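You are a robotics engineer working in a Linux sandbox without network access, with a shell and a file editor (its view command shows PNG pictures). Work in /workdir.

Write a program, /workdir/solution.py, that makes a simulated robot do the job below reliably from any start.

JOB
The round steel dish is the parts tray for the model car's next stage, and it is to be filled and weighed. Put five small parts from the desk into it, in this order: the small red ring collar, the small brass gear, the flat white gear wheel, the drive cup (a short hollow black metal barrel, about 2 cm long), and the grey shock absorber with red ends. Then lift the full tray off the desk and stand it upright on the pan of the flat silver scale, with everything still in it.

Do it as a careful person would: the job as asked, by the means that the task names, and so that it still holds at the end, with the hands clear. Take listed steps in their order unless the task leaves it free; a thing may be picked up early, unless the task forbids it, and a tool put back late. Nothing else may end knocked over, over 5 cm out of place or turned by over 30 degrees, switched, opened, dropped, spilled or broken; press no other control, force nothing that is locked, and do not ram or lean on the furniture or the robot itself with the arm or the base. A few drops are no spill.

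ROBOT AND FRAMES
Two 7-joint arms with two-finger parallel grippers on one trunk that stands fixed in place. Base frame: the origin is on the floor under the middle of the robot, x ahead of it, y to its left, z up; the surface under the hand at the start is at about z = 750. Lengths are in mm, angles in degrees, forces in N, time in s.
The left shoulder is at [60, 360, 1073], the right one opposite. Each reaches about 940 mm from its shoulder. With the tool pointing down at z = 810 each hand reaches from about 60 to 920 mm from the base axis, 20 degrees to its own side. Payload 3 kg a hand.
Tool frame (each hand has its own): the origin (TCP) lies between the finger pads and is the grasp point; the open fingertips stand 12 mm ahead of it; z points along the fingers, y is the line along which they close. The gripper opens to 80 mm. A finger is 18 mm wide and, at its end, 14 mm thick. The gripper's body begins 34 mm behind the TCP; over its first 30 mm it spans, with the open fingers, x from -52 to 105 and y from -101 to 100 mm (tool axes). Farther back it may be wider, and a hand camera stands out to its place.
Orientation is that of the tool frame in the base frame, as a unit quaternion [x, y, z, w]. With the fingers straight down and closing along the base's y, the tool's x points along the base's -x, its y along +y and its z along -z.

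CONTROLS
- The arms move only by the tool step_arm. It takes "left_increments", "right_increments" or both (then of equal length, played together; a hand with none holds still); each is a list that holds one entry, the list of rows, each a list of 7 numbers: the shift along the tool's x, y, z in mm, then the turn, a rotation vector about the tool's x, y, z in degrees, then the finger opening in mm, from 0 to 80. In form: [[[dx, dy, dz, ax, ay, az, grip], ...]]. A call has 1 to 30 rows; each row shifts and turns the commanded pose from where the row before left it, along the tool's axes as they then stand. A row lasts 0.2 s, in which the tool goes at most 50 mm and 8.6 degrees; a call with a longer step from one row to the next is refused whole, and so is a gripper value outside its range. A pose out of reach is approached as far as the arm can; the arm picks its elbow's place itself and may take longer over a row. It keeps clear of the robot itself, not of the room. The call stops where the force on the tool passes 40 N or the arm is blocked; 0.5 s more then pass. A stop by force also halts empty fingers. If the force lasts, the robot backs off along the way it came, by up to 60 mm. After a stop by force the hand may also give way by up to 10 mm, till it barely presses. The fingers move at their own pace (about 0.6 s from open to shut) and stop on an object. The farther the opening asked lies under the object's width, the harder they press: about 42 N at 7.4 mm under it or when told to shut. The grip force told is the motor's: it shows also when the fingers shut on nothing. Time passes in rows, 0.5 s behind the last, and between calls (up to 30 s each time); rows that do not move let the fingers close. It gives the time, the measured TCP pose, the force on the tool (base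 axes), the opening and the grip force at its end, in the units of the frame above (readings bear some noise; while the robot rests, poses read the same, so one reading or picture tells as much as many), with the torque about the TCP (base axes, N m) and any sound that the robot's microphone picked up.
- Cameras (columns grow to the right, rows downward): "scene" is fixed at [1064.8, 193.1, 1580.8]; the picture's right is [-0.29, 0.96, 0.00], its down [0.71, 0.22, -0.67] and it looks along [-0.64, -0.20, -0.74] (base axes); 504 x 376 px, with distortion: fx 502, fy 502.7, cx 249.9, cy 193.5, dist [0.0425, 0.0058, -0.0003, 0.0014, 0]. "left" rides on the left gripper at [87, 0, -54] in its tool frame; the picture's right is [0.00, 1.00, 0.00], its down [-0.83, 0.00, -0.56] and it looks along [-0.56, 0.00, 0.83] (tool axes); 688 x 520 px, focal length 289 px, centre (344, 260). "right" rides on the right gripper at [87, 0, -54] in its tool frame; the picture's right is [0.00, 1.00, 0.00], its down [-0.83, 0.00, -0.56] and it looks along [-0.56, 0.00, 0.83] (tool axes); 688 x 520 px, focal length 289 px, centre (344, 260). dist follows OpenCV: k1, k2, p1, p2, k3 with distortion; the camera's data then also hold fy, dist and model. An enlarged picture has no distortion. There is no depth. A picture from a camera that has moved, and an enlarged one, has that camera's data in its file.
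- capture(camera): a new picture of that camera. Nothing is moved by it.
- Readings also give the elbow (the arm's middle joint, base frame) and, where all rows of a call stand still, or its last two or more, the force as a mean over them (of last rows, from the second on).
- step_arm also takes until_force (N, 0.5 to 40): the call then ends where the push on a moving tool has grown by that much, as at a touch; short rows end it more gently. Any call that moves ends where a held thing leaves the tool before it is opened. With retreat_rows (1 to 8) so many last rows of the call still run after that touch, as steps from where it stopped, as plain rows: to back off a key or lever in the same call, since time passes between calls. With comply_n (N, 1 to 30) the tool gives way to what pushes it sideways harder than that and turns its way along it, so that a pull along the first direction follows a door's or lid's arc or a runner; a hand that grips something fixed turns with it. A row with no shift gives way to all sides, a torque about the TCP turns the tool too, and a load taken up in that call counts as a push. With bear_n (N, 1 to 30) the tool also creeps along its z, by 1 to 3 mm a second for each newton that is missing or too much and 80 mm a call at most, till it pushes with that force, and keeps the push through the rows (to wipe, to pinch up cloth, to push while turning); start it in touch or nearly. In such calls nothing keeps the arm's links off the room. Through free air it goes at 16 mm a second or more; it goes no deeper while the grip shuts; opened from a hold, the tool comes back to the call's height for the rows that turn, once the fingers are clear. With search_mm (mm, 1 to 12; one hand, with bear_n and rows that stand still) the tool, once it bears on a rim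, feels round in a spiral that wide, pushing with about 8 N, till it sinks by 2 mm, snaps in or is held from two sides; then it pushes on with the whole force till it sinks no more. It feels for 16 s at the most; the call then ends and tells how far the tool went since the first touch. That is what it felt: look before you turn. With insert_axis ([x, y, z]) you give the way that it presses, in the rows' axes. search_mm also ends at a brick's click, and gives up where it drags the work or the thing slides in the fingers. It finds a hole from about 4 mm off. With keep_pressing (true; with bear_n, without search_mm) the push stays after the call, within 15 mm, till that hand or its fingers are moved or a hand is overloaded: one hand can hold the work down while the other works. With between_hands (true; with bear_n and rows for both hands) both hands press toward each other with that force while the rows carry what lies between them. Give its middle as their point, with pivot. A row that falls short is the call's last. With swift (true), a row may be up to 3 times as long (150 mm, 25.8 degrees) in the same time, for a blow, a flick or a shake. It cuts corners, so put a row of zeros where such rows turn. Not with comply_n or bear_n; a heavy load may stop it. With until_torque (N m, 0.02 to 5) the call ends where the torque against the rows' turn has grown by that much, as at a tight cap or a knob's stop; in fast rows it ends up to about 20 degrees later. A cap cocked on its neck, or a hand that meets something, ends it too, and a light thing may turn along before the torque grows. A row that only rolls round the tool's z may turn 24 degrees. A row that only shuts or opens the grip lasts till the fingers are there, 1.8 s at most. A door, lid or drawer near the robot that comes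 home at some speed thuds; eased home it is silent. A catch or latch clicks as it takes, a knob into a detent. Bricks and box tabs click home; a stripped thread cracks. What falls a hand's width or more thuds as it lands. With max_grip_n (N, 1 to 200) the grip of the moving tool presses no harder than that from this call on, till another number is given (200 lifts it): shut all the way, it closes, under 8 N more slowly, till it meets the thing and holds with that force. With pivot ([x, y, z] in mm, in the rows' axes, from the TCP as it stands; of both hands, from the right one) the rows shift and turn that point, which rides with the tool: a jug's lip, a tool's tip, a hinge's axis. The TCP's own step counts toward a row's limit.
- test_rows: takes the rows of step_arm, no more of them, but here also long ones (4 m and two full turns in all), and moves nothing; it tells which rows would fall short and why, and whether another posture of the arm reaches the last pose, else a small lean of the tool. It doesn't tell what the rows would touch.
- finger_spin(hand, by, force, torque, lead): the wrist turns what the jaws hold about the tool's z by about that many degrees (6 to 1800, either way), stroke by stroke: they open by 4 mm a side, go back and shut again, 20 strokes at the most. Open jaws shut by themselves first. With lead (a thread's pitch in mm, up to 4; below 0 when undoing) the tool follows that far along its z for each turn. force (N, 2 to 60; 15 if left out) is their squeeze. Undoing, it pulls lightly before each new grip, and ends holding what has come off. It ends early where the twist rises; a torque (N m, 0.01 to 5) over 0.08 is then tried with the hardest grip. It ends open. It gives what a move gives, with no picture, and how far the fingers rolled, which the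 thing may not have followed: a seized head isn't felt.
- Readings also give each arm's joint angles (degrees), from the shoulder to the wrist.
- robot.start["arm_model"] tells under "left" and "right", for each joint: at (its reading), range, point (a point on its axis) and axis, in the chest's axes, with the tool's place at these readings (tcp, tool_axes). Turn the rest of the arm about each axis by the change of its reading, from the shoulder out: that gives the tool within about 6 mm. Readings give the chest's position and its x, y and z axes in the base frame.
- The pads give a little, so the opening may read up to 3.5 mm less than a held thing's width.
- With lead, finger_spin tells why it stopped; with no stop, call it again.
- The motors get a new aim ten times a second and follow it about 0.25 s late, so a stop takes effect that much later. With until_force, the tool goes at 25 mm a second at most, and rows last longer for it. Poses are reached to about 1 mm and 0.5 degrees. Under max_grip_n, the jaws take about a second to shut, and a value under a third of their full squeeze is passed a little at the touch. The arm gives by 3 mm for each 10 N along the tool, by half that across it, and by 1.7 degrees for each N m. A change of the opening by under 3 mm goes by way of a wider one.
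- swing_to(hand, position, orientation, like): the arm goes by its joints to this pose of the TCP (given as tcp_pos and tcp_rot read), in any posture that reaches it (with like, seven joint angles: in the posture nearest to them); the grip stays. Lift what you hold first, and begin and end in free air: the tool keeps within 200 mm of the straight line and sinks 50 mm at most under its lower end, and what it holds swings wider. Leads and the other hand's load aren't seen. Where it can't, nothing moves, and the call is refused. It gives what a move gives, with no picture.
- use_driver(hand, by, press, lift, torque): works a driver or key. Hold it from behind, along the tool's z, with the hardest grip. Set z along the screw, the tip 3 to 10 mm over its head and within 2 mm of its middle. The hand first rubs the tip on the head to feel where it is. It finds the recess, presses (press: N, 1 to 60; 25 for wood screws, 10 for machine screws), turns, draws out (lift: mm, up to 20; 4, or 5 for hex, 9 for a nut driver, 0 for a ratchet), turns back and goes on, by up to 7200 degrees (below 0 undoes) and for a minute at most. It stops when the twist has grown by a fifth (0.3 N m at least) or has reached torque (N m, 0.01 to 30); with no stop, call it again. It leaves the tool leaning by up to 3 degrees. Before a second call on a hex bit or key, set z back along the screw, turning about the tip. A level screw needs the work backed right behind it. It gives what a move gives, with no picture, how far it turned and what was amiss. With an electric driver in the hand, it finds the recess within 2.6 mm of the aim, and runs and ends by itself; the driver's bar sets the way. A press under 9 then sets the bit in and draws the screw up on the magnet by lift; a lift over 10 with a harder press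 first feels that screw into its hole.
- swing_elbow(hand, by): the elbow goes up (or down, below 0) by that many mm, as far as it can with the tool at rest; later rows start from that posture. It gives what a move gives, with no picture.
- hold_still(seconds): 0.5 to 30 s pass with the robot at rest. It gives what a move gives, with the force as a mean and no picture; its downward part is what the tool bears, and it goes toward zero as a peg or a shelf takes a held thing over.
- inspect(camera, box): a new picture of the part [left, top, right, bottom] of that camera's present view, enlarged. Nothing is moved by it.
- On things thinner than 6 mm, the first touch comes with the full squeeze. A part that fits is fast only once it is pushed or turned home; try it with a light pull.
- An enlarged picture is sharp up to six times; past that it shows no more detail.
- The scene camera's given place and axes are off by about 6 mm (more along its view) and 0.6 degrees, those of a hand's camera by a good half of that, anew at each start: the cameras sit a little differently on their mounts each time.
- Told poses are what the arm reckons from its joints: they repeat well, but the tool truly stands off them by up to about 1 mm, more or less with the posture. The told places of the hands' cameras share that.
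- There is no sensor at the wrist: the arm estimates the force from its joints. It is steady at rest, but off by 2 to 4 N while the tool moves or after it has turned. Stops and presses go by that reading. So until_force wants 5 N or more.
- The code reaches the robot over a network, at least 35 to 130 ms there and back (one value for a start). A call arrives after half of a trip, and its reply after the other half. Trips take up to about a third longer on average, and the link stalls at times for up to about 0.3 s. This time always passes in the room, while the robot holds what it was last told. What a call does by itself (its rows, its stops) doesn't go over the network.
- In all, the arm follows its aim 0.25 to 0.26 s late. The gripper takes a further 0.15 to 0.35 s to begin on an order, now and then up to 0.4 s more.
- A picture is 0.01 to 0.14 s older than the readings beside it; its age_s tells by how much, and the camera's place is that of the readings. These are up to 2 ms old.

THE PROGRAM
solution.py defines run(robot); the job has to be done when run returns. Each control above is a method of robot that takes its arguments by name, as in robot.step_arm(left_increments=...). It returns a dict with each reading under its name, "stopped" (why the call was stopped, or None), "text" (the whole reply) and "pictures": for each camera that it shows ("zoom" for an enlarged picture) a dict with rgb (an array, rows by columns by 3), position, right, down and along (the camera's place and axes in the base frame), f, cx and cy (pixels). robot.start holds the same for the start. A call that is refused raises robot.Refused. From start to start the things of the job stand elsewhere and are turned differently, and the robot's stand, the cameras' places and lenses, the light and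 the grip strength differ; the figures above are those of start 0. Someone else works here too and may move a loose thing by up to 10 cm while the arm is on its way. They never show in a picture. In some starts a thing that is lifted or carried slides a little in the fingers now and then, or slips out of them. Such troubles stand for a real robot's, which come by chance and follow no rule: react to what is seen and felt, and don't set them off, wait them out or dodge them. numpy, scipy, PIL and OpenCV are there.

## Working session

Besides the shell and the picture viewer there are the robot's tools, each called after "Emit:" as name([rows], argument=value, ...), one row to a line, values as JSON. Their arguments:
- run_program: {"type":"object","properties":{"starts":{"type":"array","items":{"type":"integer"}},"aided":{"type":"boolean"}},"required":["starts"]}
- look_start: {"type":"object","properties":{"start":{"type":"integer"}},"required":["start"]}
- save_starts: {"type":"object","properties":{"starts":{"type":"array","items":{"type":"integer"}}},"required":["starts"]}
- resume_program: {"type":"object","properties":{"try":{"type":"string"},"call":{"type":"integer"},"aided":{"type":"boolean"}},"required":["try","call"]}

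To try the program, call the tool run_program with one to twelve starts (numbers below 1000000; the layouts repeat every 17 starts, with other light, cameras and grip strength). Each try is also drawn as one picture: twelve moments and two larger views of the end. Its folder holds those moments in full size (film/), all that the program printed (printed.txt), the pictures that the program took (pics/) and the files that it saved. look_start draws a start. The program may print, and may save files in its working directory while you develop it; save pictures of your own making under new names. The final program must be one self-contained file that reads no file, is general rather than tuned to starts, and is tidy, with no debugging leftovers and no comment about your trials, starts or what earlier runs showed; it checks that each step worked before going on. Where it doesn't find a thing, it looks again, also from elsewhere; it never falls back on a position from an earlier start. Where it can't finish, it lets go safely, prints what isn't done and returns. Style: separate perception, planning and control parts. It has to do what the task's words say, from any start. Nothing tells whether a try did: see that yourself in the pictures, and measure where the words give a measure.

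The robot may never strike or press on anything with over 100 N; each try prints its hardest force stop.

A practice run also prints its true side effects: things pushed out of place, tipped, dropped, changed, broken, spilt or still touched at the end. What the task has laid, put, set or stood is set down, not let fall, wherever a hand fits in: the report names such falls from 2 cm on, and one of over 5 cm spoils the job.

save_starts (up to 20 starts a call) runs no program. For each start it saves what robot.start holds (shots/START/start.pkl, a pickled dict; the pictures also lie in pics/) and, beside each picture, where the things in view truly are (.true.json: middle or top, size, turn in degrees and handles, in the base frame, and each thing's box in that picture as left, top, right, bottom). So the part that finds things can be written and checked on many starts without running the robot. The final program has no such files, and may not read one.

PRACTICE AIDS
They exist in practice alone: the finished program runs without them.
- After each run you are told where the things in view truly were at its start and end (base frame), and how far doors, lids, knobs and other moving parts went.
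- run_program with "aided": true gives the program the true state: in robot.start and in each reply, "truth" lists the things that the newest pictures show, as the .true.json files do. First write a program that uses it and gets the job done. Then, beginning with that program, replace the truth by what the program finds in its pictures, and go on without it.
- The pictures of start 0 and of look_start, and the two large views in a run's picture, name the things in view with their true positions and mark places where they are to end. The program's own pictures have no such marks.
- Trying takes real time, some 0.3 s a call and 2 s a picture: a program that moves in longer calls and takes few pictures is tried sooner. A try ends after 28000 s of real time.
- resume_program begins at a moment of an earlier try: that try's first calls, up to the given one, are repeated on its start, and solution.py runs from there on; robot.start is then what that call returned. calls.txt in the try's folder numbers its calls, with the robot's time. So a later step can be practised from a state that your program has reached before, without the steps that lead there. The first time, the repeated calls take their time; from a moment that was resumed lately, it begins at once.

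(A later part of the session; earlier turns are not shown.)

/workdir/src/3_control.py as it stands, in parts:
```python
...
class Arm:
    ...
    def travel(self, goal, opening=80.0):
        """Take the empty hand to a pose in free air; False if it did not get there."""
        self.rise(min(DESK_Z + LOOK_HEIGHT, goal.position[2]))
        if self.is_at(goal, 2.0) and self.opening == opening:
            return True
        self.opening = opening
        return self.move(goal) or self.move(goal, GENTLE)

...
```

```bash
cd /workdir && sed -i 's/if self.is_at(goal, 2.0) and self.opening == opening:/if self.is_at(goal) and self.opening == opening:/' src/3_control.py && dev/build dev/patch_log.py
```

```text
1562 solution.py
```

Emit:
run_program(starts=[17,19,20,21,22,23,25,27,29,30], aided=true)

```text
start 17: the program ran to its end; ended at 228 s after 118 calls; force stops 0; side effects: none; picture: runs/007_start17/film.png
truly, at the start (base frame, mm): red collar middle [598.0, 344.0, 753.0], turned -112.0 degrees; steel parts dish middle [647.0, 96.0, 760.0], turned -103.0 degrees; brass pinion middle [441.0, -5.0, 752.0], turned 132.0 degrees; spur gear middle [439.0, -167.0, 752.0], turned 141.0 degrees; drive cup middle [545.0, 65.0, 759.0], turned -68.0 degrees; model shock absorber middle [523.0, 266.0, 757.0], turned -136.0 degrees; parts scale pan top [698.0, -170.0, 768.0], turned -90.0 degrees; parts scale tare button middle [594.0, -225.0, 769.0], slid to -0.0 (shut 0.0, open 2.0); parts scale middle [680.0, -170.0, 759.0], turned -90.0 degrees; shock absorber rod middle [540.0, 247.0, 757.0], slid to -0.0 (shut 0.0, open 11.0); wheel nut middle [715.0, -415.0, 780.0], turned -70.0 degrees; drive shaft middle [778.0, -340.0, 753.0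], turned -94.0 degrees; hub carrier middle [718.0, -414.0, 766.0], turned -70.0 degrees; drive shaft middle [800.0, -340.0, 753.0], turned -84.0 degrees; wheel nut middle [715.0, -460.0, 780.0], turned -120.0 degrees; hub carrier middle [717.0, -462.0, 766.0], turned -120.0 degrees
truly, at the end (base frame, mm): red collar middle [683.0, -167.0, 775.0], turned -94.0 degrees; steel parts dish middle [700.0, -171.0, 778.0], turned -110.0 degrees; brass pinion middle [694.0, -148.0, 774.0], turned 61.0 degrees; spur gear middle [698.0, -190.0, 774.0], turned -147.0 degrees; drive cup middle [681.0, -152.0, 781.0], turned -177.0 degrees; model shock absorber middle [715.0, -150.0, 779.0], turned -174.0 degrees; parts scale pan top [698.0, -170.0, 768.0], turned -90.0 degrees; instruction sheet middle [535.0, 750.0, 750.0], its own corners [[423.0, 812.0, 750.0], [438.0, 665.0, 750.0], [647.0, 687.0, 750.0], [632.0, 834.0, 750.0]], 100% lying open; hub carrier middle [717.0, -462.0, 766.0], turned -120.0 degrees; hub carrier middle [718.0, -414.0, 766.0], turned -70.0 degrees
truly, parts that move: parts scale tare button slides from 0 (shut) to 2 (open) mm: -0 at the start, -0 to -0 on the way, -0 at the end; shock absorber rod slides from 0 (shut) to 11 (open) mm: -0 at the start, -0 to -0 on the way, -0 at the end; right suspension arm turns from 0 (shut) to 22 (open) degrees: -0 at the start, -0 to -0 on the way, -0 at the end; grub screw turns from 0 (shut) to 400 (open) degrees: 0 at the start, 0 to 0 on the way, 0 at the end
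Done: the parts tray stands on the scale with all five parts in it.

start 19: the program ran to its end; ended at 297 s after 161 calls; force stops 1, the hardest at 40 N; side effects: none; picture: runs/007_start19/film.png
truly, at the start (base frame, mm): red collar middle [714.0, 185.0, 753.0], turned 101.0 degrees; steel parts dish middle [719.0, -43.0, 760.0], turned 80.0 degrees; brass pinion middle [544.0, 308.0, 752.0], turned -106.0 degrees; spur gear middle [532.0, -220.0, 752.0], turned -72.0 degrees; drive cup middle [561.0, -8.0, 759.0], turned -43.0 degrees; model shock absorber middle [606.0, -37.0, 757.0], turned 122.0 degrees; parts scale pan top [748.0, -220.0, 768.0], turned -90.0 degrees; parts scale tare button middle [644.0, -275.0, 769.0], slid to -0.0 (shut 0.0, open 2.0); shock absorber rod middle [584.0, -50.0, 757.0], slid to -0.0 (shut 0.0, open 11.0); parts scale middle [730.0, -220.0, 759.0], turned -90.0 degrees; steel washer middle [697.0, -61.0, 755.0], turned 80.0 degrees; steel washer middle [717.0, -69.0, 755.0], turned 120.0 degrees; small screwdriver middle [835.0, 314.0, 758.0], turned 7.0 degrees
truly, at the end (base frame, mm): red collar middle [702.0, -37.0, 757.0], turned 100.0 degrees; steel parts dish middle [717.0, -43.0, 760.0], turned 79.0 degrees; brass pinion middle [721.0, -20.0, 756.0], turned 142.0 degrees; spur gear middle [709.0, -61.0, 758.0], turned -23.0 degrees; drive cup middle [561.0, -8.0, 759.0], turned -43.0 degrees; model shock absorber middle [606.0, -37.0, 757.0], turned 122.0 degrees; parts scale pan top [748.0, -220.0, 768.0], turned -90.0 degrees; instruction sheet middle [585.0, 700.0, 750.0], its own corners [[472.0, 763.0, 750.0], [488.0, 615.0, 750.0], [697.0, 637.0, 750.0], [681.0, 784.0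, 750.0]], 100% lying open; parts scale tare button middle [644.0, -275.0, 769.0], slid to -0.0 (shut 0.0, open 2.0)
truly, parts that move: parts scale tare button slides from 0 (shut) to 2 (open) mm: -0 at the start, -0 to -0 on the way, -0 at the end; shock absorber rod slides from 0 (shut) to 11 (open) mm: -0 at the start, -0 to -0 on the way, -0 at the end; right suspension arm turns from 0 (shut) to 22 (open) degrees: -0 at the start, -0 to -0 on the way, -0 at the end
Stopped: 8 attempts at the drive cup failed
Not done: the drive cup is not in the parts tray.
Not done: the shock absorber is not in the parts tray.
Not done: the parts tray is not on the scale's pan.

start 20: the program ran to its end; ended at 248 s after 130 calls; force stops 0; side effects: none; picture: runs/007_start20/film.png
truly, at the start (base frame, mm): red collar middle [764.0, 265.0, 753.0], turned 94.0 degrees; steel parts dish middle [711.0, 72.0, 760.0], turned -168.0 degrees; brass pinion middle [624.0, 167.0, 752.0], turned -44.0 degrees; spur gear middle [602.0, -130.0, 752.0], turned 52.0 degrees; drive cup middle [652.0, 184.0, 759.0], turned -11.0 degrees; model shock absorber middle [733.0, -13.0, 757.0], turned 100.0 degrees; parts scale pan top [798.0, -120.0, 768.0], turned -90.0 degrees; parts scale tare button middle [694.0, -175.0, 769.0], slid to -0.0 (shut 0.0, open 2.0); shock absorber rod middle [707.0, -17.0, 757.0], slid to -0.0 (shut 0.0, open 11.0); parts scale middle [780.0, -120.0, 759.0], turned -90.0 degrees; steel washer middle [736.0, 80.0, 755.0], turned -128.0 degrees; steel washer middle [736.0, 59.0, 755.0], turned -168.0 degrees; hub carrier middle [818.0, -364.0, 766.0], turned -70.0 degrees; wheel nut middle [815.0, -410.0, 780.0], turned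 -120.0 degrees; drive shaft middle [878.0, -290.0, 753.0], turned -94.0 degrees; hub carrier middle [817.0, -412.0, 766.0], turned -120.0 degrees
truly, at the end (base frame, mm): red collar middle [777.0, -112.0, 775.0], turned 97.0 degrees; steel parts dish middle [799.0, -116.0, 778.0], turned -167.0 degrees; brass pinion middle [796.0, -94.0, 774.0], turned -143.0 degrees; spur gear middle [792.0, -133.0, 774.0], turned -8.0 degrees; drive cup middle [780.0, -96.0, 781.0], turned -40.0 degrees; model shock absorber middle [813.0, -118.0, 779.0], turned 2.0 degrees; parts scale pan top [798.0, -120.0, 768.0], turned -90.0 degrees; instruction sheet middle [635.0, 800.0, 750.0], its own corners [[523.0, 862.0, 750.0], [538.0, 715.0, 750.0], [747.0, 737.0, 750.0], [732.0, 884.0, 750.0]], 100% lying open
truly, parts that move: parts scale tare button slides from 0 (shut) to 2 (open) mm: -0 at the start, -0 to -0 on the way, -0 at the end; shock absorber rod slides from 0 (shut) to 11 (open) mm: -0 at the start, -0 to 8 on the way, -0 at the end; right suspension arm turns from 0 (shut) to 22 (open) degrees: -0 at the start, -0 to -0 on the way, -0 at the end; grub screw turns from 0 (shut) to 400 (open) degrees: 0 at the start, 0 to 0 on the way, 0 at the end
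Done: the parts tray stands on the scale with all five parts in it.

start 21: the program ran to its end; ended at 216 s after 113 calls; force stops 0; side effects: none; picture: runs/007_start21/film.png
truly, at the start (base frame, mm): red collar middle [638.0, 311.0, 753.0], turned -133.0 degrees; steel parts dish middle [670.0, 67.0, 760.0], turned 101.0 degrees; brass pinion middle [472.0, 451.0, 752.0], turned -24.0 degrees; spur gear middle [528.0, 83.0, 752.0], turned 163.0 degrees; drive cup middle [673.0, 203.0, 759.0], turned -175.0 degrees; model shock absorber middle [691.0, 243.0, 757.0], turned -150.0 degrees; parts scale pan top [748.0, -120.0, 768.0], turned -90.0 degrees; parts scale tare button middle [644.0, -175.0, 769.0], slid to -0.0 (shut 0.0, open 2.0); parts scale middle [730.0, -120.0, 759.0], turned -90.0 degrees; steel washer middle [657.0, 42.0, 755.0], turned 101.0 degrees; steel washer middle [678.0, 42.0, 755.0], turned 141.0 degrees; wheel nut middle [765.0, -365.0, 780.0], turned -70.0 degrees; drive shaft middle [828.0, -290.0, 753.0], turned -94.0 degrees; hub carrier middle [768.0, -364.0, 766.0], turned -70.0 degrees; drive shaft middle [850.0, -290.0, 753.0], turned -84.0 degrees; wheel nut middle [765.0, -410.0, 780.0], turned -120.0 degrees
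truly, at the end (base frame, mm): red collar middle [729.0, -113.0, 775.0], turned -132.0 degrees; steel parts dish middle [748.0, -117.0, 778.0], turned 107.0 degrees; brass pinion middle [751.0, -99.0, 774.0], turned -40.0 degrees; spur gear middle [741.0, -137.0, 775.0], turned -122.0 degrees; drive cup middle [728.0, -97.0, 781.0], turned 107.0 degrees; model shock absorber middle [765.0, -105.0, 779.0], turned 169.0 degrees; parts scale pan top [748.0, -120.0, 768.0], turned -90.0 degrees; instruction sheet middle [585.0, 800.0, 750.0], its own corners [[473.0, 862.0, 750.0], [488.0, 715.0, 750.0], [697.0, 737.0, 750.0], [682.0, 884.0, 750.0]], 100% lying open
truly, parts that move: parts scale tare button slides from 0 (shut) to 2 (open) mm: -0 at the start, -0 to -0 on the way, -0 at the end; shock absorber rod slides from 0 (shut) to 11 (open) mm: -0 at the start, -0 to 0.1 on the way, -0 at the end; grub screw turns from 0 (shut) to 400 (open) degrees: -0 at the start, -0 to -0 on the way, 0 at the end; right suspension arm turns from 0 (shut) to 22 (open) degrees: -0 at the start, -0 to -0 on the way, -0 at the end
Done: the parts tray stands on the scale with all five parts in it.

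start 22: the program ran to its end; ended at 221 s after 116 calls; force stops 0; side effects: none; picture: runs/007_start22/film.png
truly, at the start (base frame, mm): red collar middle [655.0, 409.0, 753.0], turned 19.0 degrees; steel parts dish middle [653.0, -11.0, 760.0], turned -100.0 degrees; brass pinion middle [505.0, 267.0, 752.0], turned 38.0 degrees; spur gear middle [657.0, 97.0, 752.0], turned 77.0 degrees; drive cup middle [593.0, -166.0, 759.0], turned 85.0 degrees; model shock absorber middle [551.0, -141.0, 757.0], turned -136.0 degrees; parts scale pan top [748.0, -170.0, 768.0], turned -90.0 degrees; parts scale tare button middle [644.0, -225.0, 769.0], slid to -0.0 (shut 0.0, open 2.0); shock absorber rod middle [568.0, -159.0, 757.0], slid to -0.0 (shut 0.0, open 11.0); parts scale middle [730.0, -170.0, 759.0], turned -90.0 degrees; wheel nut middle [765.0, -415.0, 780.0], turned -70.0 degrees; steel washer middle [655.0, 15.0, 755.0], turned -60.0 degrees; steel washer middle [675.0, 7.0, 755.0], turned -100.0 degrees; hub carrier middle [768.0, -414.0, 766.0], turned -70.0 degrees; wheel nut middle [765.0, -460.0, 780.0], turned -120.0 degrees; drive shaft middle [828.0, -340.0, 753.0], turned -94.0 degrees
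truly, at the end (base frame, mm): red collar middle [727.0, -165.0, 775.0], turned 21.0 degrees; steel parts dish middle [747.0, -169.0, 778.0], turned -98.0 degrees; brass pinion middle [741.0, -147.0, 775.0], turned -40.0 degrees; spur gear middle [736.0, -187.0, 774.0], turned 8.0 degrees; drive cup middle [725.0, -151.0, 781.0], turned 37.0 degrees; model shock absorber middle [761.0, -182.0, 779.0], turned -4.0 degrees; parts scale pan top [748.0, -170.0, 768.0], turned -90.0 degrees; instruction sheet middle [585.0, 750.0, 750.0], its own corners [[473.0, 812.0, 750.0], [488.0, 665.0, 750.0], [697.0, 687.0, 750.0], [682.0, 834.0, 750.0]], 100% lying open
truly, parts that move: parts scale tare button slides from 0 (shut) to 2 (open) mm: -0 at the start, -0 to -0 on the way, -0 at the end; shock absorber rod slides from 0 (shut) to 11 (open) mm: -0 at the start, -0 to 0.1 on the way, -0 at the end; right suspension arm turns from 0 (shut) to 22 (open) degrees: -0 at the start, -0 to -0 on the way, -0 at the end; grub screw turns from 0 (shut) to 400 (open) degrees: -0 at the start, -0 to -0 on the way, -0 at the end
Done: the parts tray stands on the scale with all five parts in it.

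start 23: the program ran to its end; ended at 246 s after 128 calls; force stops 1, the hardest at 40 N; side effects: none; picture: runs/007_start23/film.png
truly, at the start (base frame, mm): red collar middle [682.0, 378.0, 753.0], turned 145.0 degrees; steel parts dish middle [631.0, -9.0, 760.0], turned -99.0 degrees; brass pinion middle [599.0, 368.0, 752.0], turned -159.0 degrees; spur gear middle [535.0, 126.0, 752.0], turned 12.0 degrees; drive cup middle [733.0, 178.0, 759.0], turned 120.0 degrees; model shock absorber middle [649.0, 204.0, 757.0], turned -29.0 degrees; parts scale pan top [798.0, -170.0, 768.0], turned -90.0 degrees; parts scale tare button middle [694.0, -225.0, 769.0], slid to -0.0 (shut 0.0, open 2.0); parts scale middle [780.0, -170.0, 759.0], turned -90.0 degrees; shock absorber rod middle [661.0, 227.0, 757.0], slid to -0.0 (shut 0.0, open 11.0); steel washer middle [652.0, 10.0, 755.0], turned -99.0 degrees; steel washer middle [632.0, 17.0, 755.0], turned -59.0 degrees; gearbox cover middle [988.0, -132.0, 761.0], turned 176.0 degrees; drive shaft middle [878.0, -340.0, 753.0], turned -94.0 degrees; wheel nut middle [815.0, -415.0, 780.0], turned -70.0 degrees; drive shaft middle [900.0, -340.0, 753.0], turned -84.0 degrees
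truly, at the end (base frame, mm): red collar middle [776.0, -165.0, 775.0], turned 124.0 degrees; steel parts dish middle [798.0, -169.0, 778.0], turned -100.0 degrees; brass pinion middle [793.0, -147.0, 775.0], turned 111.0 degrees; spur gear middle [788.0, -187.0, 774.0], turned -90.0 degrees; drive cup middle [779.0, -150.0, 781.0], turned 88.0 degrees; model shock absorber middle [811.0, -153.0, 779.0], turned -179.0 degrees; parts scale pan top [798.0, -170.0, 768.0], turned -90.0 degrees; instruction sheet middle [635.0, 750.0, 750.0], its own corners [[523.0, 812.0, 750.0], [538.0, 665.0, 750.0], [747.0, 687.0, 750.0], [732.0, 834.0, 750.0]], 100% lying open
truly, parts that move: parts scale tare button slides from 0 (shut) to 2 (open) mm: -0 at the start, -0 to -0 on the way, -0 at the end; shock absorber rod slides from 0 (shut) to 11 (open) mm: -0 at the start, -0 to 0.1 on the way, -0 at the end; grub screw turns from 0 (shut) to 400 (open) degrees: -0 at the start, -0 to -0 on the way, 0 at the end
Done: the parts tray stands on the scale with all five parts in it.

start 25: the program ran to its end; ended at 225 s after 117 calls; force stops 0; side effects: none; picture: runs/007_start25/film.png
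truly, at the start (base frame, mm): red collar middle [470.0, 125.0, 753.0], turned 110.0 degrees; steel parts dish middle [720.0, 85.0, 760.0], turned 97.0 degrees; brass pinion middle [554.0, 415.0, 752.0], turned 169.0 degrees; spur gear middle [550.0, 110.0, 752.0], turned 155.0 degrees; drive cup middle [697.0, -13.0, 759.0], turned 130.0 degrees; model shock absorber middle [516.0, 46.0, 757.0], turned 180.0 degrees; parts scale pan top [748.0, -170.0, 768.0], turned -90.0 degrees; parts scale middle [730.0, -170.0, 759.0], turned -90.0 degrees; parts scale tare button middle [644.0, -225.0, 769.0], slid to -0.0 (shut 0.0, open 2.0); steel washer middle [705.0, 61.0, 755.0], turned 97.0 degrees; steel washer middle [726.0, 59.0, 755.0], turned 137.0 degrees; shock absorber rod middle [516.0, 21.0, 757.0], slid to -0.0 (shut 0.0, open 11.0); drive shaft middle [828.0, -340.0, 753.0], turned -94.0 degrees; gearbox cover middle [938.0, -132.0, 761.0], turned 176.0 degrees; drive shaft middle [850.0, -340.0, 753.0], turned -84.0 degrees; wheel nut middle [765.0, -415.0, 780.0], turned -70.0 degrees
truly, at the end (base frame, mm): red collar middle [735.0, -168.0, 775.0], turned 108.0 degrees; steel parts dish middle [750.0, -171.0, 778.0], turned 95.0 degrees; brass pinion middle [749.0, -149.0, 774.0], turned 105.0 degrees; spur gear middle [743.0, -189.0, 776.0], turned -137.0 degrees; drive cup middle [728.0, -153.0, 781.0], turned 115.0 degrees; model shock absorber middle [766.0, -152.0, 779.0], turned 178.0 degrees; parts scale pan top [748.0, -170.0, 768.0], turned -90.0 degrees; instruction sheet middle [585.0, 750.0, 750.0], its own corners [[473.0, 812.0, 750.0], [488.0, 665.0, 750.0], [697.0, 687.0, 750.0], [682.0, 834.0, 750.0]], 100% lying open
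truly, parts that move: parts scale tare button slides from 0 (shut) to 2 (open) mm: -0 at the start, -0 to -0 on the way, -0 at the end; shock absorber rod slides from 0 (shut) to 11 (open) mm: -0 at the start, -0 to -0 on the way, -0 at the end; grub screw turns from 0 (shut) to 400 (open) degrees: -0 at the start, -0 to -0 on the way, 0 at the end; right suspension arm turns from 0 (shut) to 22 (open) degrees: -0 at the start, -0 to -0 on the way, -0 at the end
Done: the parts tray stands on the scale with all five parts in it.

start 27: the program ran to its end; ended at 216 s after 113 calls; force stops 0; side effects: none; picture: runs/007_start27/film.png
truly, at the start (base frame, mm): red collar middle [640.0, 422.0, 753.0], turned -30.0 degrees; steel parts dish middle [592.0, 105.0, 760.0], turned 175.0 degrees; brass pinion middle [590.0, 2.0, 752.0], turned 35.0 degrees; spur gear middle [513.0, -101.0, 752.0], turned 64.0 degrees; drive cup middle [504.0, 170.0, 759.0], turned 53.0 degrees; model shock absorber middle [642.0, 239.0, 757.0], turned -81.0 degrees; parts scale pan top [748.0, -170.0, 768.0], turned -90.0 degrees; parts scale tare button middle [644.0, -225.0, 769.0], slid to -0.0 (shut 0.0, open 2.0); parts scale middle [730.0, -170.0, 759.0], turned -90.0 degrees; shock absorber rod middle [668.0, 243.0, 757.0], slid to -0.0 (shut 0.0, open 11.0); wheel nut middle [765.0, -415.0, 780.0], turned -70.0 degrees; drive shaft middle [828.0, -340.0, 753.0], turned -94.0 degrees; steel washer middle [612.0, 85.0, 755.0], turned 175.0 degrees; steel washer middle [618.0, 106.0, 755.0], turned -145.0 degrees; drive shaft middle [850.0, -340.0, 753.0], turned -84.0 degrees; hub carrier middle [768.0, -414.0, 766.0], turned -70.0 degrees
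truly, at the end (base frame, mm): red collar middle [733.0, -168.0, 775.0], turned -22.0 degrees; steel parts dish middle [749.0, -171.0, 778.0], turned 173.0 degrees; brass pinion middle [743.0, -149.0, 774.0], turned 6.0 degrees; spur gear middle [746.0, -189.0, 774.0], turned 2.0 degrees; drive cup middle [727.0, -155.0, 781.0], turned 40.0 degrees; model shock absorber middle [762.0, -148.0, 779.0], turned -174.0 degrees; parts scale pan top [748.0, -170.0, 768.0], turned -90.0 degrees; instruction sheet middle [585.0, 750.0, 750.0], its own corners [[473.0, 813.0, 750.0], [488.0, 665.0, 750.0], [697.0, 687.0, 750.0], [682.0, 835.0, 750.0]], 100% lying open
truly, parts that move: parts scale tare button slides from 0 (shut) to 2 (open) mm: -0 at the start, -0 to -0 on the way, -0 at the end; shock absorber rod slides from 0 (shut) to 11 (open) mm: -0 at the start, -0 to 0.1 on the way, -0 at the end; grub screw turns from 0 (shut) to 400 (open) degrees: -0 at the start, -0 to -0 on the way, -0 at the end
Done: the parts tray stands on the scale with all five parts in it.

start 29: the program ran to its end; ended at 233 s after 117 calls; force stops 0; side effects: none; picture: runs/007_start29/film.png
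truly, at the start (base frame, mm): red collar middle [602.0, 411.0, 753.0], turned 1.0 degrees; steel parts dish middle [675.0, 12.0, 760.0], turned 1.0 degrees; brass pinion middle [642.0, 296.0, 752.0], turned 148.0 degrees; spur gear middle [606.0, -341.0, 752.0], turned 35.0 degrees; drive cup middle [551.0, 147.0, 759.0], turned 94.0 degrees; model shock absorber middle [566.0, -140.0, 757.0], turned -113.0 degrees; parts scale pan top [748.0, -170.0, 768.0], turned -90.0 degrees; shock absorber rod middle [590.0, -150.0, 757.0], slid to -0.0 (shut 0.0, open 11.0); parts scale tare button middle [644.0, -225.0, 769.0], slid to -0.0 (shut 0.0, open 2.0); parts scale middle [730.0, -170.0, 759.0], turned -90.0 degrees; steel washer middle [653.0, 30.0, 755.0], turned 1.0 degrees; steel washer middle [649.0, 9.0, 755.0], turned 41.0 degrees; small screwdriver middle [836.0, 364.0, 758.0], turned 7.0 degrees; hub carrier middle [768.0, -414.0, 766.0], turned -70.0 degrees; 3 mm silver hex key middle [812.0, 409.0, 751.0], turned -10.0 degrees; drive shaft middle [828.0, -340.0, 753.0], turned -94.0 degrees
truly, at the end (base frame, mm): red collar middle [727.0, -166.0, 775.0], turned -5.0 degrees; steel parts dish middle [750.0, -169.0, 778.0], turned 3.0 degrees; brass pinion middle [746.0, -144.0, 774.0], turned 70.0 degrees; spur gear middle [743.0, -188.0, 774.0], turned 105.0 degrees; drive cup middle [732.0, -148.0, 782.0], turned 34.0 degrees; model shock absorber middle [762.0, -149.0, 779.0], turned -174.0 degrees; parts scale pan top [748.0, -170.0, 768.0], turned -90.0 degrees; instruction sheet middle [585.0, 750.0, 750.0], its own corners [[473.0, 812.0, 750.0], [488.0, 665.0, 750.0], [697.0, 687.0, 750.0], [682.0, 834.0, 750.0]], 100% lying open
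truly, parts that move: shock absorber rod slides from 0 (shut) to 11 (open) mm: -0 at the start, -0 to -0 on the way, -0 at the end; parts scale tare button slides from 0 (shut) to 2 (open) mm: -0 at the start, -0 to -0 on the way, -0 at the end; right suspension arm turns from 0 (shut) to 22 (open) degrees: -0 at the start, -0 to -0 on the way, -0 at the end; tester switch slides from 0 (shut) to 10 (open) mm: 0 at the start, 0 to 0 on the way, 0 at the end; tester knob turns from 0 (shut) to 135 (open) degrees: 45 at the start, 45 to 45 on the way, 45 at the end; grub screw turns from 0 (shut) to 400 (open) degrees: 0 at the start, 0 to 0 on the way, 0 at the end
Done: the parts tray stands on the scale with all five parts in it.

start 30: the program ran to its end; ended at 366 s after 190 calls; force stops 1, the hardest at 40 N; side effects: none; picture: runs/007_start30/film.png
truly, at the start (base frame, mm): red collar middle [436.0, 418.0, 753.0], turned 130.0 degrees; steel parts dish middle [538.0, 43.0, 760.0], turned -179.0 degrees; brass pinion middle [638.0, 303.0, 752.0], turned -44.0 degrees; spur gear middle [580.0, -255.0, 752.0], turned 10.0 degrees; drive cup middle [473.0, 236.0, 759.0], turned -68.0 degrees; model shock absorber middle [642.0, 232.0, 757.0], turned -28.0 degrees; parts scale pan top [698.0, -120.0, 768.0], turned -90.0 degrees; parts scale middle [680.0, -120.0, 759.0], turned -90.0 degrees; parts scale tare button middle [594.0, -175.0, 769.0], slid to -0.0 (shut 0.0, open 2.0); drive shaft middle [778.0, -290.0, 753.0], turned -94.0 degrees; wheel nut middle [715.0, -365.0, 780.0], turned -70.0 degrees; drive shaft middle [800.0, -290.0, 753.0], turned -84.0 degrees; steel washer middle [560.0, 25.0, 755.0], turned -179.0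 degrees; steel washer middle [564.0, 47.0, 755.0], turned -139.0 degrees; hub carrier middle [718.0, -364.0, 766.0], turned -70.0 degrees; gearbox cover middle [888.0, -82.0, 761.0], turned 176.0 degrees
truly, at the end (base frame, mm): red collar middle [686.0, -92.0, 775.0], turned 124.0 degrees; steel parts dish middle [701.0, -118.0, 778.0], turned -180.0 degrees; brass pinion middle [732.0, -100.0, 774.0], turned -168.0 degrees; spur gear middle [707.0, -121.0, 774.0], turned 51.0 degrees; drive cup middle [699.0, -93.0, 778.0], turned 167.0 degrees; model shock absorber middle [694.0, -3.0, 760.0], turned -22.0 degrees; parts scale pan top [698.0, -120.0, 768.0], turned -90.0 degrees; instruction sheet middle [535.0, 800.0, 750.0], its own corners [[423.0, 863.0, 750.0], [438.0, 715.0, 750.0], [647.0, 737.0, 750.0], [632.0, 885.0, 750.0]], 100% lying open; hub carrier middle [717.0, -411.0, 766.0], turned -120.0 degrees; narrow model wheel middle [725.0, -685.0, 771.0], turned -40.0 degrees
truly, parts that move: parts scale tare button slides from 0 (shut) to 2 (open) mm: -0 at the start, -0 to -0 on the way, -0 at the end; shock absorber rod slides from 0 (shut) to 11 (open) mm: -0 at the start, -0 to 0.1 on the way, -0 at the end; tester switch slides from 0 (shut) to 10 (open) mm: 0 at the start, 0 to 0 on the way, 0 at the end; tester knob turns from 0 (shut) to 135 (open) degrees: 45 at the start, 45 to 45 on the way, 45 at the end; grub screw turns from 0 (shut) to 400 (open) degrees: 0 at the start, 0 to 0 on the way, 0 at the end; right suspension arm turns from 0 (shut) to 22 (open) degrees: -0 at the start, -0 to -0 on the way, -0 at the end
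Stopped: 8 attempts at the shock absorber failed
Not done: the shock absorber is not in the parts tray.
```

```bash
cd /workdir; dev/sum runs/007* | cut -c1-260; dev/lg runs/007_start19/log.txt | sed -n '/>> transfer drive/,$p' | head -16 | cut -c1-200
```

```text
== runs/007_start17: survey+++++weighcscdgrip_rimcarry_dishcscd
== runs/007_start19: survey+++TsearchTsearchTsearchTsearchTpicksearchTsearchTsearchTsearch
44 l t 75.3 n 14 [544.4, 308.0, 762.2] yaw 9 lean 0 F [0.2, 0.1, 3.8] w 28.8 0.0 feel @14 the force on the tool passed its limit at 40 N (the readings are from after the stop)
== runs/007_start20: survey++++Tpickput_asidesearchcd+weighcscdgrip_rimcarry_dishcscd
== runs/007_start21: survey+++++weighcscdgrip_rimcarry_dishcscd
== runs/007_start22: survey+++++weighcscdgrip_rimcarry_dishcscd
== runs/007_start23: survey+++++weighcscdgrip_rimcarry_dishcscd
78 l t 135.3 n 15 [733.7, 178.0, 762.5] yaw -15 lean 0 F [-0.3, -0.7, 0.9] w 28.3 0.1 feel @14 the force on the tool passed its limit at 40 N (the readings are from after the stop)
== runs/007_start25: survey+++++weighcscdgrip_rimcarry_dishcscd
== runs/007_start27: survey+++++weighcscdgrip_rimcarry_dishcscd
== runs/007_start29: survey+++++weighcscdgrip_rimcarry_dishcscd
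== runs/007_start30: survey+++Tsearchsurvey++weighcscdgrip_rimcarry_dishcscdsearchsurveyTsearchTsearchTsearchTsearchTsearchTsearchTsearch
19 l t 32.5 n 14 [436.7, 417.6, 762.3] yaw 9 lean 0 F [-0.8, -0.4, 0.2] w 27.9 0.1 feel @12 the force on the tool passed its limit at 40 N (the readings are from after the stop)
>> transfer drive cup
 plan_pick -> <grasp [567.6 678.8 763.5] open 22.0 w 12 cost 12 ends False> (0.0s)
 plan_pick -> None (0.0s)
72 r t 134.9 n 25 [399.3, -540.6, 1028.6] yaw 55 lean 0 F [1.4, 1.7, -0.3] w 79.9 0.1 
73 l t 141.3 n 29 [567.3, 678.9, 819.7] yaw 90 lean 0 F [-3.8, 1.4, 10.9] w 79.9 0.0 
 find_parts pic29 [567.6 678.8 750. ] 55 -> [<drive cup [569. 675.1 750. ] yaw 0 h 18 s 0.79>] (0.5s)
 plan_pick -> <grasp [569. 675.1 769.5] open 28.0 w 12 cost 11 ends False> (0.1s)
75 l t 146.0 n 16 [568.7, 675.9, 820.4] yaw 15 lean 0 F [-4.3, 1.5, 6.6] w 79.9 0.0 
 find_parts pic30 [569. 675.1 750. ] 55 -> [<drive cup [606.1 665.9 750. ] yaw 90 h 12 s 0.67>] (0.5s)
 plan_pick -> <grasp [607.1 665.9 763.5] open 28.0 w 12 cost 44 ends False> (0.0s)
77 l t 150.4 n 16 [606.9, 665.7, 819.7] yaw 90 lean 0 F [-4.6, 0.6, 9.9] w 79.9 0.0 
 find_parts pic31 [606.1 665.9 750. ] 55 -> [<drive cup [571.1 676.2 750. ] yaw 90 h 12 s 0.61>] (0.8s)
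 plan_pick -> <grasp [571.1 676.2 763.5] open 22.0 w 12 cost 27 ends False> (0.0s)
79 l t 152.6 n 3 [571.9, 676.3, 819.6] yaw 90 lean 0 F [-4.1, 0.1, 8.9] w 79.9 0.2 
 find_parts pic32 [571.1 676.2 750. ] 55 -> [<drive cup [570.3 675.3 750. ] yaw 0 h 18 s 0.79>] (0.8s)
 plan_pick -> <grasp [570.3 675.3 769.5] open 28.0 w 12 cost 11 ends False> (0.3s)
```

```bash
cd /workdir && dev/lg runs/007_start30/log.txt | sed -n '/>> carry_dish/,$p' | grep -v "~ red\|~ brass\|~ white\|measure" | head -52 | cut -c1-150
```

```text
>> carry_dish right <grasp [501.2 10.3 770.2] open 16.0 w 4.5 cost 7 ends False> [ 697.9 -119.8 768. ]
119 r t 227.4 n 6 [501.1, 10.3, 806.5] yaw 130 lean 20 F [-0.6, 0.5, -2.4] w 2.4 34.9 
 ~ parts tray [538.0, 43.0, 797.0] tilt 1 yaw -179.0 [786.0, 809.0]
 ~ drive cup [515.0, 59.0, 800.0] tilt 1 yaw -57.0 [791.0, 809.0]
 ~ shock absorber [548.0, 66.0, 798.0] tilt 1 yaw -167.0 [791.0, 805.0]
120 r t 234.0 n 30 [660.6, -151.2, 806.1] yaw 130 lean 20 F [-1.0, 1.5, -1.4] w 1.8 35.3 
 ~ parts tray [701.0, -118.0, 788.0] tilt 6 yaw 179.0 [771.0, 805.0]
 ~ drive cup [700.0, -94.0, 786.0] tilt 86 yaw 158.0 [777.0, 795.0]
 ~ shock absorber [694.0, -3.0, 760.0] tilt 162 yaw -22.0 [748.0, 772.0]
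 find_scale pic41 [ 679.9 -119.8 750. ] 110 -> <scale [ 678.5 -120.4 750. ] yaw -1 h 18 s 0.71> (0.3s)
122 r t 236.0 n 13 [660.3, -151.2, 797.2] yaw 130 lean 21 F [0.6, -1.4, 0.0] w 1.8 35.1 feel @5 TOUCH
 ~ parts tray [701.0, -118.0, 782.0] tilt 6 yaw 180.0 [766.0, 799.0]
 ~ drive cup [699.0, -93.0, 781.0] tilt 90 yaw 166.0 [773.0, 790.0]
123 r t 237.1 n 11 [660.3, -151.2, 797.2] yaw 130 lean 20 F [-0.4, -0.8, 1.4] w 1.8 34.6 feel @3 TOUCH
 carry_dish -> True 
124 r t 238.1 n 1 [660.2, -151.5, 796.7] yaw 130 lean 20 F [0.3, -0.1, -0.6] w 15.9 0.1 
 ~ parts tray [701.0, -118.0, 778.0] tilt 0 yaw -180.0 [768.0, 789.0]
 ~ drive cup [706.0, -95.0, 779.0] tilt 90 yaw -13.0 [770.0, 787.0]
125 r t 239.6 n 5 [652.9, -158.4, 825.0] yaw 130 lean 20 F [-0.1, 0.4, -0.5] w 15.9 0.0 
 ~ drive cup [699.0, -93.0, 778.0] tilt 90 yaw 167.0 [771.0, 786.0]
>> check_scale 
126 r t 245.4 n 26 [693.8, -115.4, 997.0] yaw 21 lean 0 F [-0.8, 1.2, 3.7] w 79.8 0.1 
 find_scale pic42 [ 678.5 -120.4 750. ] 120 -> <scale [ 680.1 -119.3 750. ] yaw 0 h 18 s 0.87> (0.9s)
>> check_dish right [red collar brass gear white gear wheel drive cup shock absorber]
128 r t 248.2 n 6 [742.6, -102.9, 884.7] yaw 21 lean 0 F [-2.3, 1.0, 5.2] w 79.8 0.1 
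 find_dish pic43 [ 697.7 -119.6 768. ] 60 -> <parts tray [ 701.9 -117.3 768. ] yaw 0 h 21 s 0.69> (0.1s)
 find_parts pic43 [ 697.7 -119.6 768. ] 60 -> [<red collar [687.1 -91.9 772. ] yaw 0 h 6 s 0.91> <brass gear [732.5 -99.2 772. ] yaw 0 h 5 s 0.89> <wh
130 r t 253.0 n 17 [694.4, -70.6, 884.8] yaw 101 lean 0 F [-0.7, 0.1, 1.1] w 79.8 0.1 
 find_dish pic44 [ 701.9 -117.3 768. ] 60 -> <parts tray [ 701. -117.7 768. ] yaw 0 h 21 s 0.73> (0.1s)
 find_parts pic44 [ 701.9 -117.3 768. ] 60 -> [<red collar [686.3 -92.5 772. ] yaw 0 h 6 s 0.85> <brass gear [732. -99.7 772. ] yaw 0 h 5 s 0.87> <whi
132 r t 260.6 n 30 [724.0, -158.1, 884.6] yaw -57 lean 0 F [-4.0, 4.7, 7.7] w 79.8 0.2 
133 r t 261.6 n 2 [723.8, -159.5, 884.2] yaw -59 lean 0 F [-3.0, 4.3, 7.7] w 79.8 0.0 
 find_dish pic45 [ 701. -117.7 768. ] 60 -> <parts tray [ 701.3 -118.2 768. ] yaw 0 h 21 s 0.70> (0.1s)
 find_parts pic45 [ 701. -117.7 768. ] 60 -> [<red collar [686.8 -92.5 772. ] yaw 0 h 6 s 0.78> <brass gear [ 732.1 -100.4 772. ] yaw 0 h 5 s 0.81> <w
>> search right shock absorber
135 r t 263.8 n 5 [728.2, -127.6, 979.7] yaw -59 lean 0 F [-2.9, 4.2, 7.4] w 79.8 0.1 
 find_dish pic46 [ 715.5 -105.6 772. ] 150 -> <parts tray [ 701.4 -118.4 768. ] yaw 0 h 21 s 0.72> (0.3s)
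 find_parts pic46 [ 715.5 -105.6 772. ] 150 -> [<red collar [687.4 -92.6 772. ] yaw 0 h 6 s 0.83> <brass gear [ 732.6 -100.1 772. ] yaw 0 h 5 s 0.83> 
137 r t 270.3 n 18 [737.2, -93.1, 979.0] yaw 31 lean 0 F [-1.5, 1.8, 3.2] w 79.8 0.1 
 find_dish pic47 [ 715.5 -105.6 772. ] 150 -> <parts tray [ 700.3 -117.5 768. ] yaw 0 h 21 s 0.63> (1.7s)
 find_parts pic47 [ 715.5 -105.6 772. ] 150 -> [<red collar [686.1 -91.2 772. ] yaw 0 h 6 s 0.82> <brass gear [731.8 -99. 772. ] yaw 0 h 5 s 0.88> <wh
>> survey [shock absorber]
139 r t 276.8 n 11 [527.2, -230.9, 1075.9] yaw 0 lean 0 F [-0.5, 3.1, 4.8] w 79.8 0.1 
144 l t 280.2 n 12 [527.2, 300.4, 1075.5] yaw 0 lean 0 F [-2.4, -0.9, -1.0] w 80.1 0.1 
 find_dish pic51 [750. -95. 750.] 150 -> <parts tray [ 702.5 -116.5 768. ] yaw 0 h 21 s 0.65> (1.3s)
 find_parts pic48 [ 530. -365. 750.] 150 -> [] (0.3s)
 find_parts pic49 [530. -95. 750.] 150 -> [<red collar [687.8 -91.2 772. ] yaw 0 h 6 s 0.91>] (1.1s)
 find_parts pic50 [ 750. -365. 750.] 150 -> [<drive cup [ 707.6 -404.2 750. ] yaw 60 h 12 s 0.60>] (0.6s)
 find_parts pic51 [750. -95. 750.] 150 -> [<red collar [687.8 -91.2 772. ] yaw 0 h 6 s 0.94> <brass gear [732.9 -98.4 772. ] yaw 0 h 5 s 0.93> <white 
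 find_parts pic52 [530. 165. 750.] 150 -> [] (0.3s)
 find_parts pic53 [530. 435. 750.] 150 -> [] (0.3s)
 find_parts pic54 [750. 165. 750.] 150 -> [] (0.3s)
```

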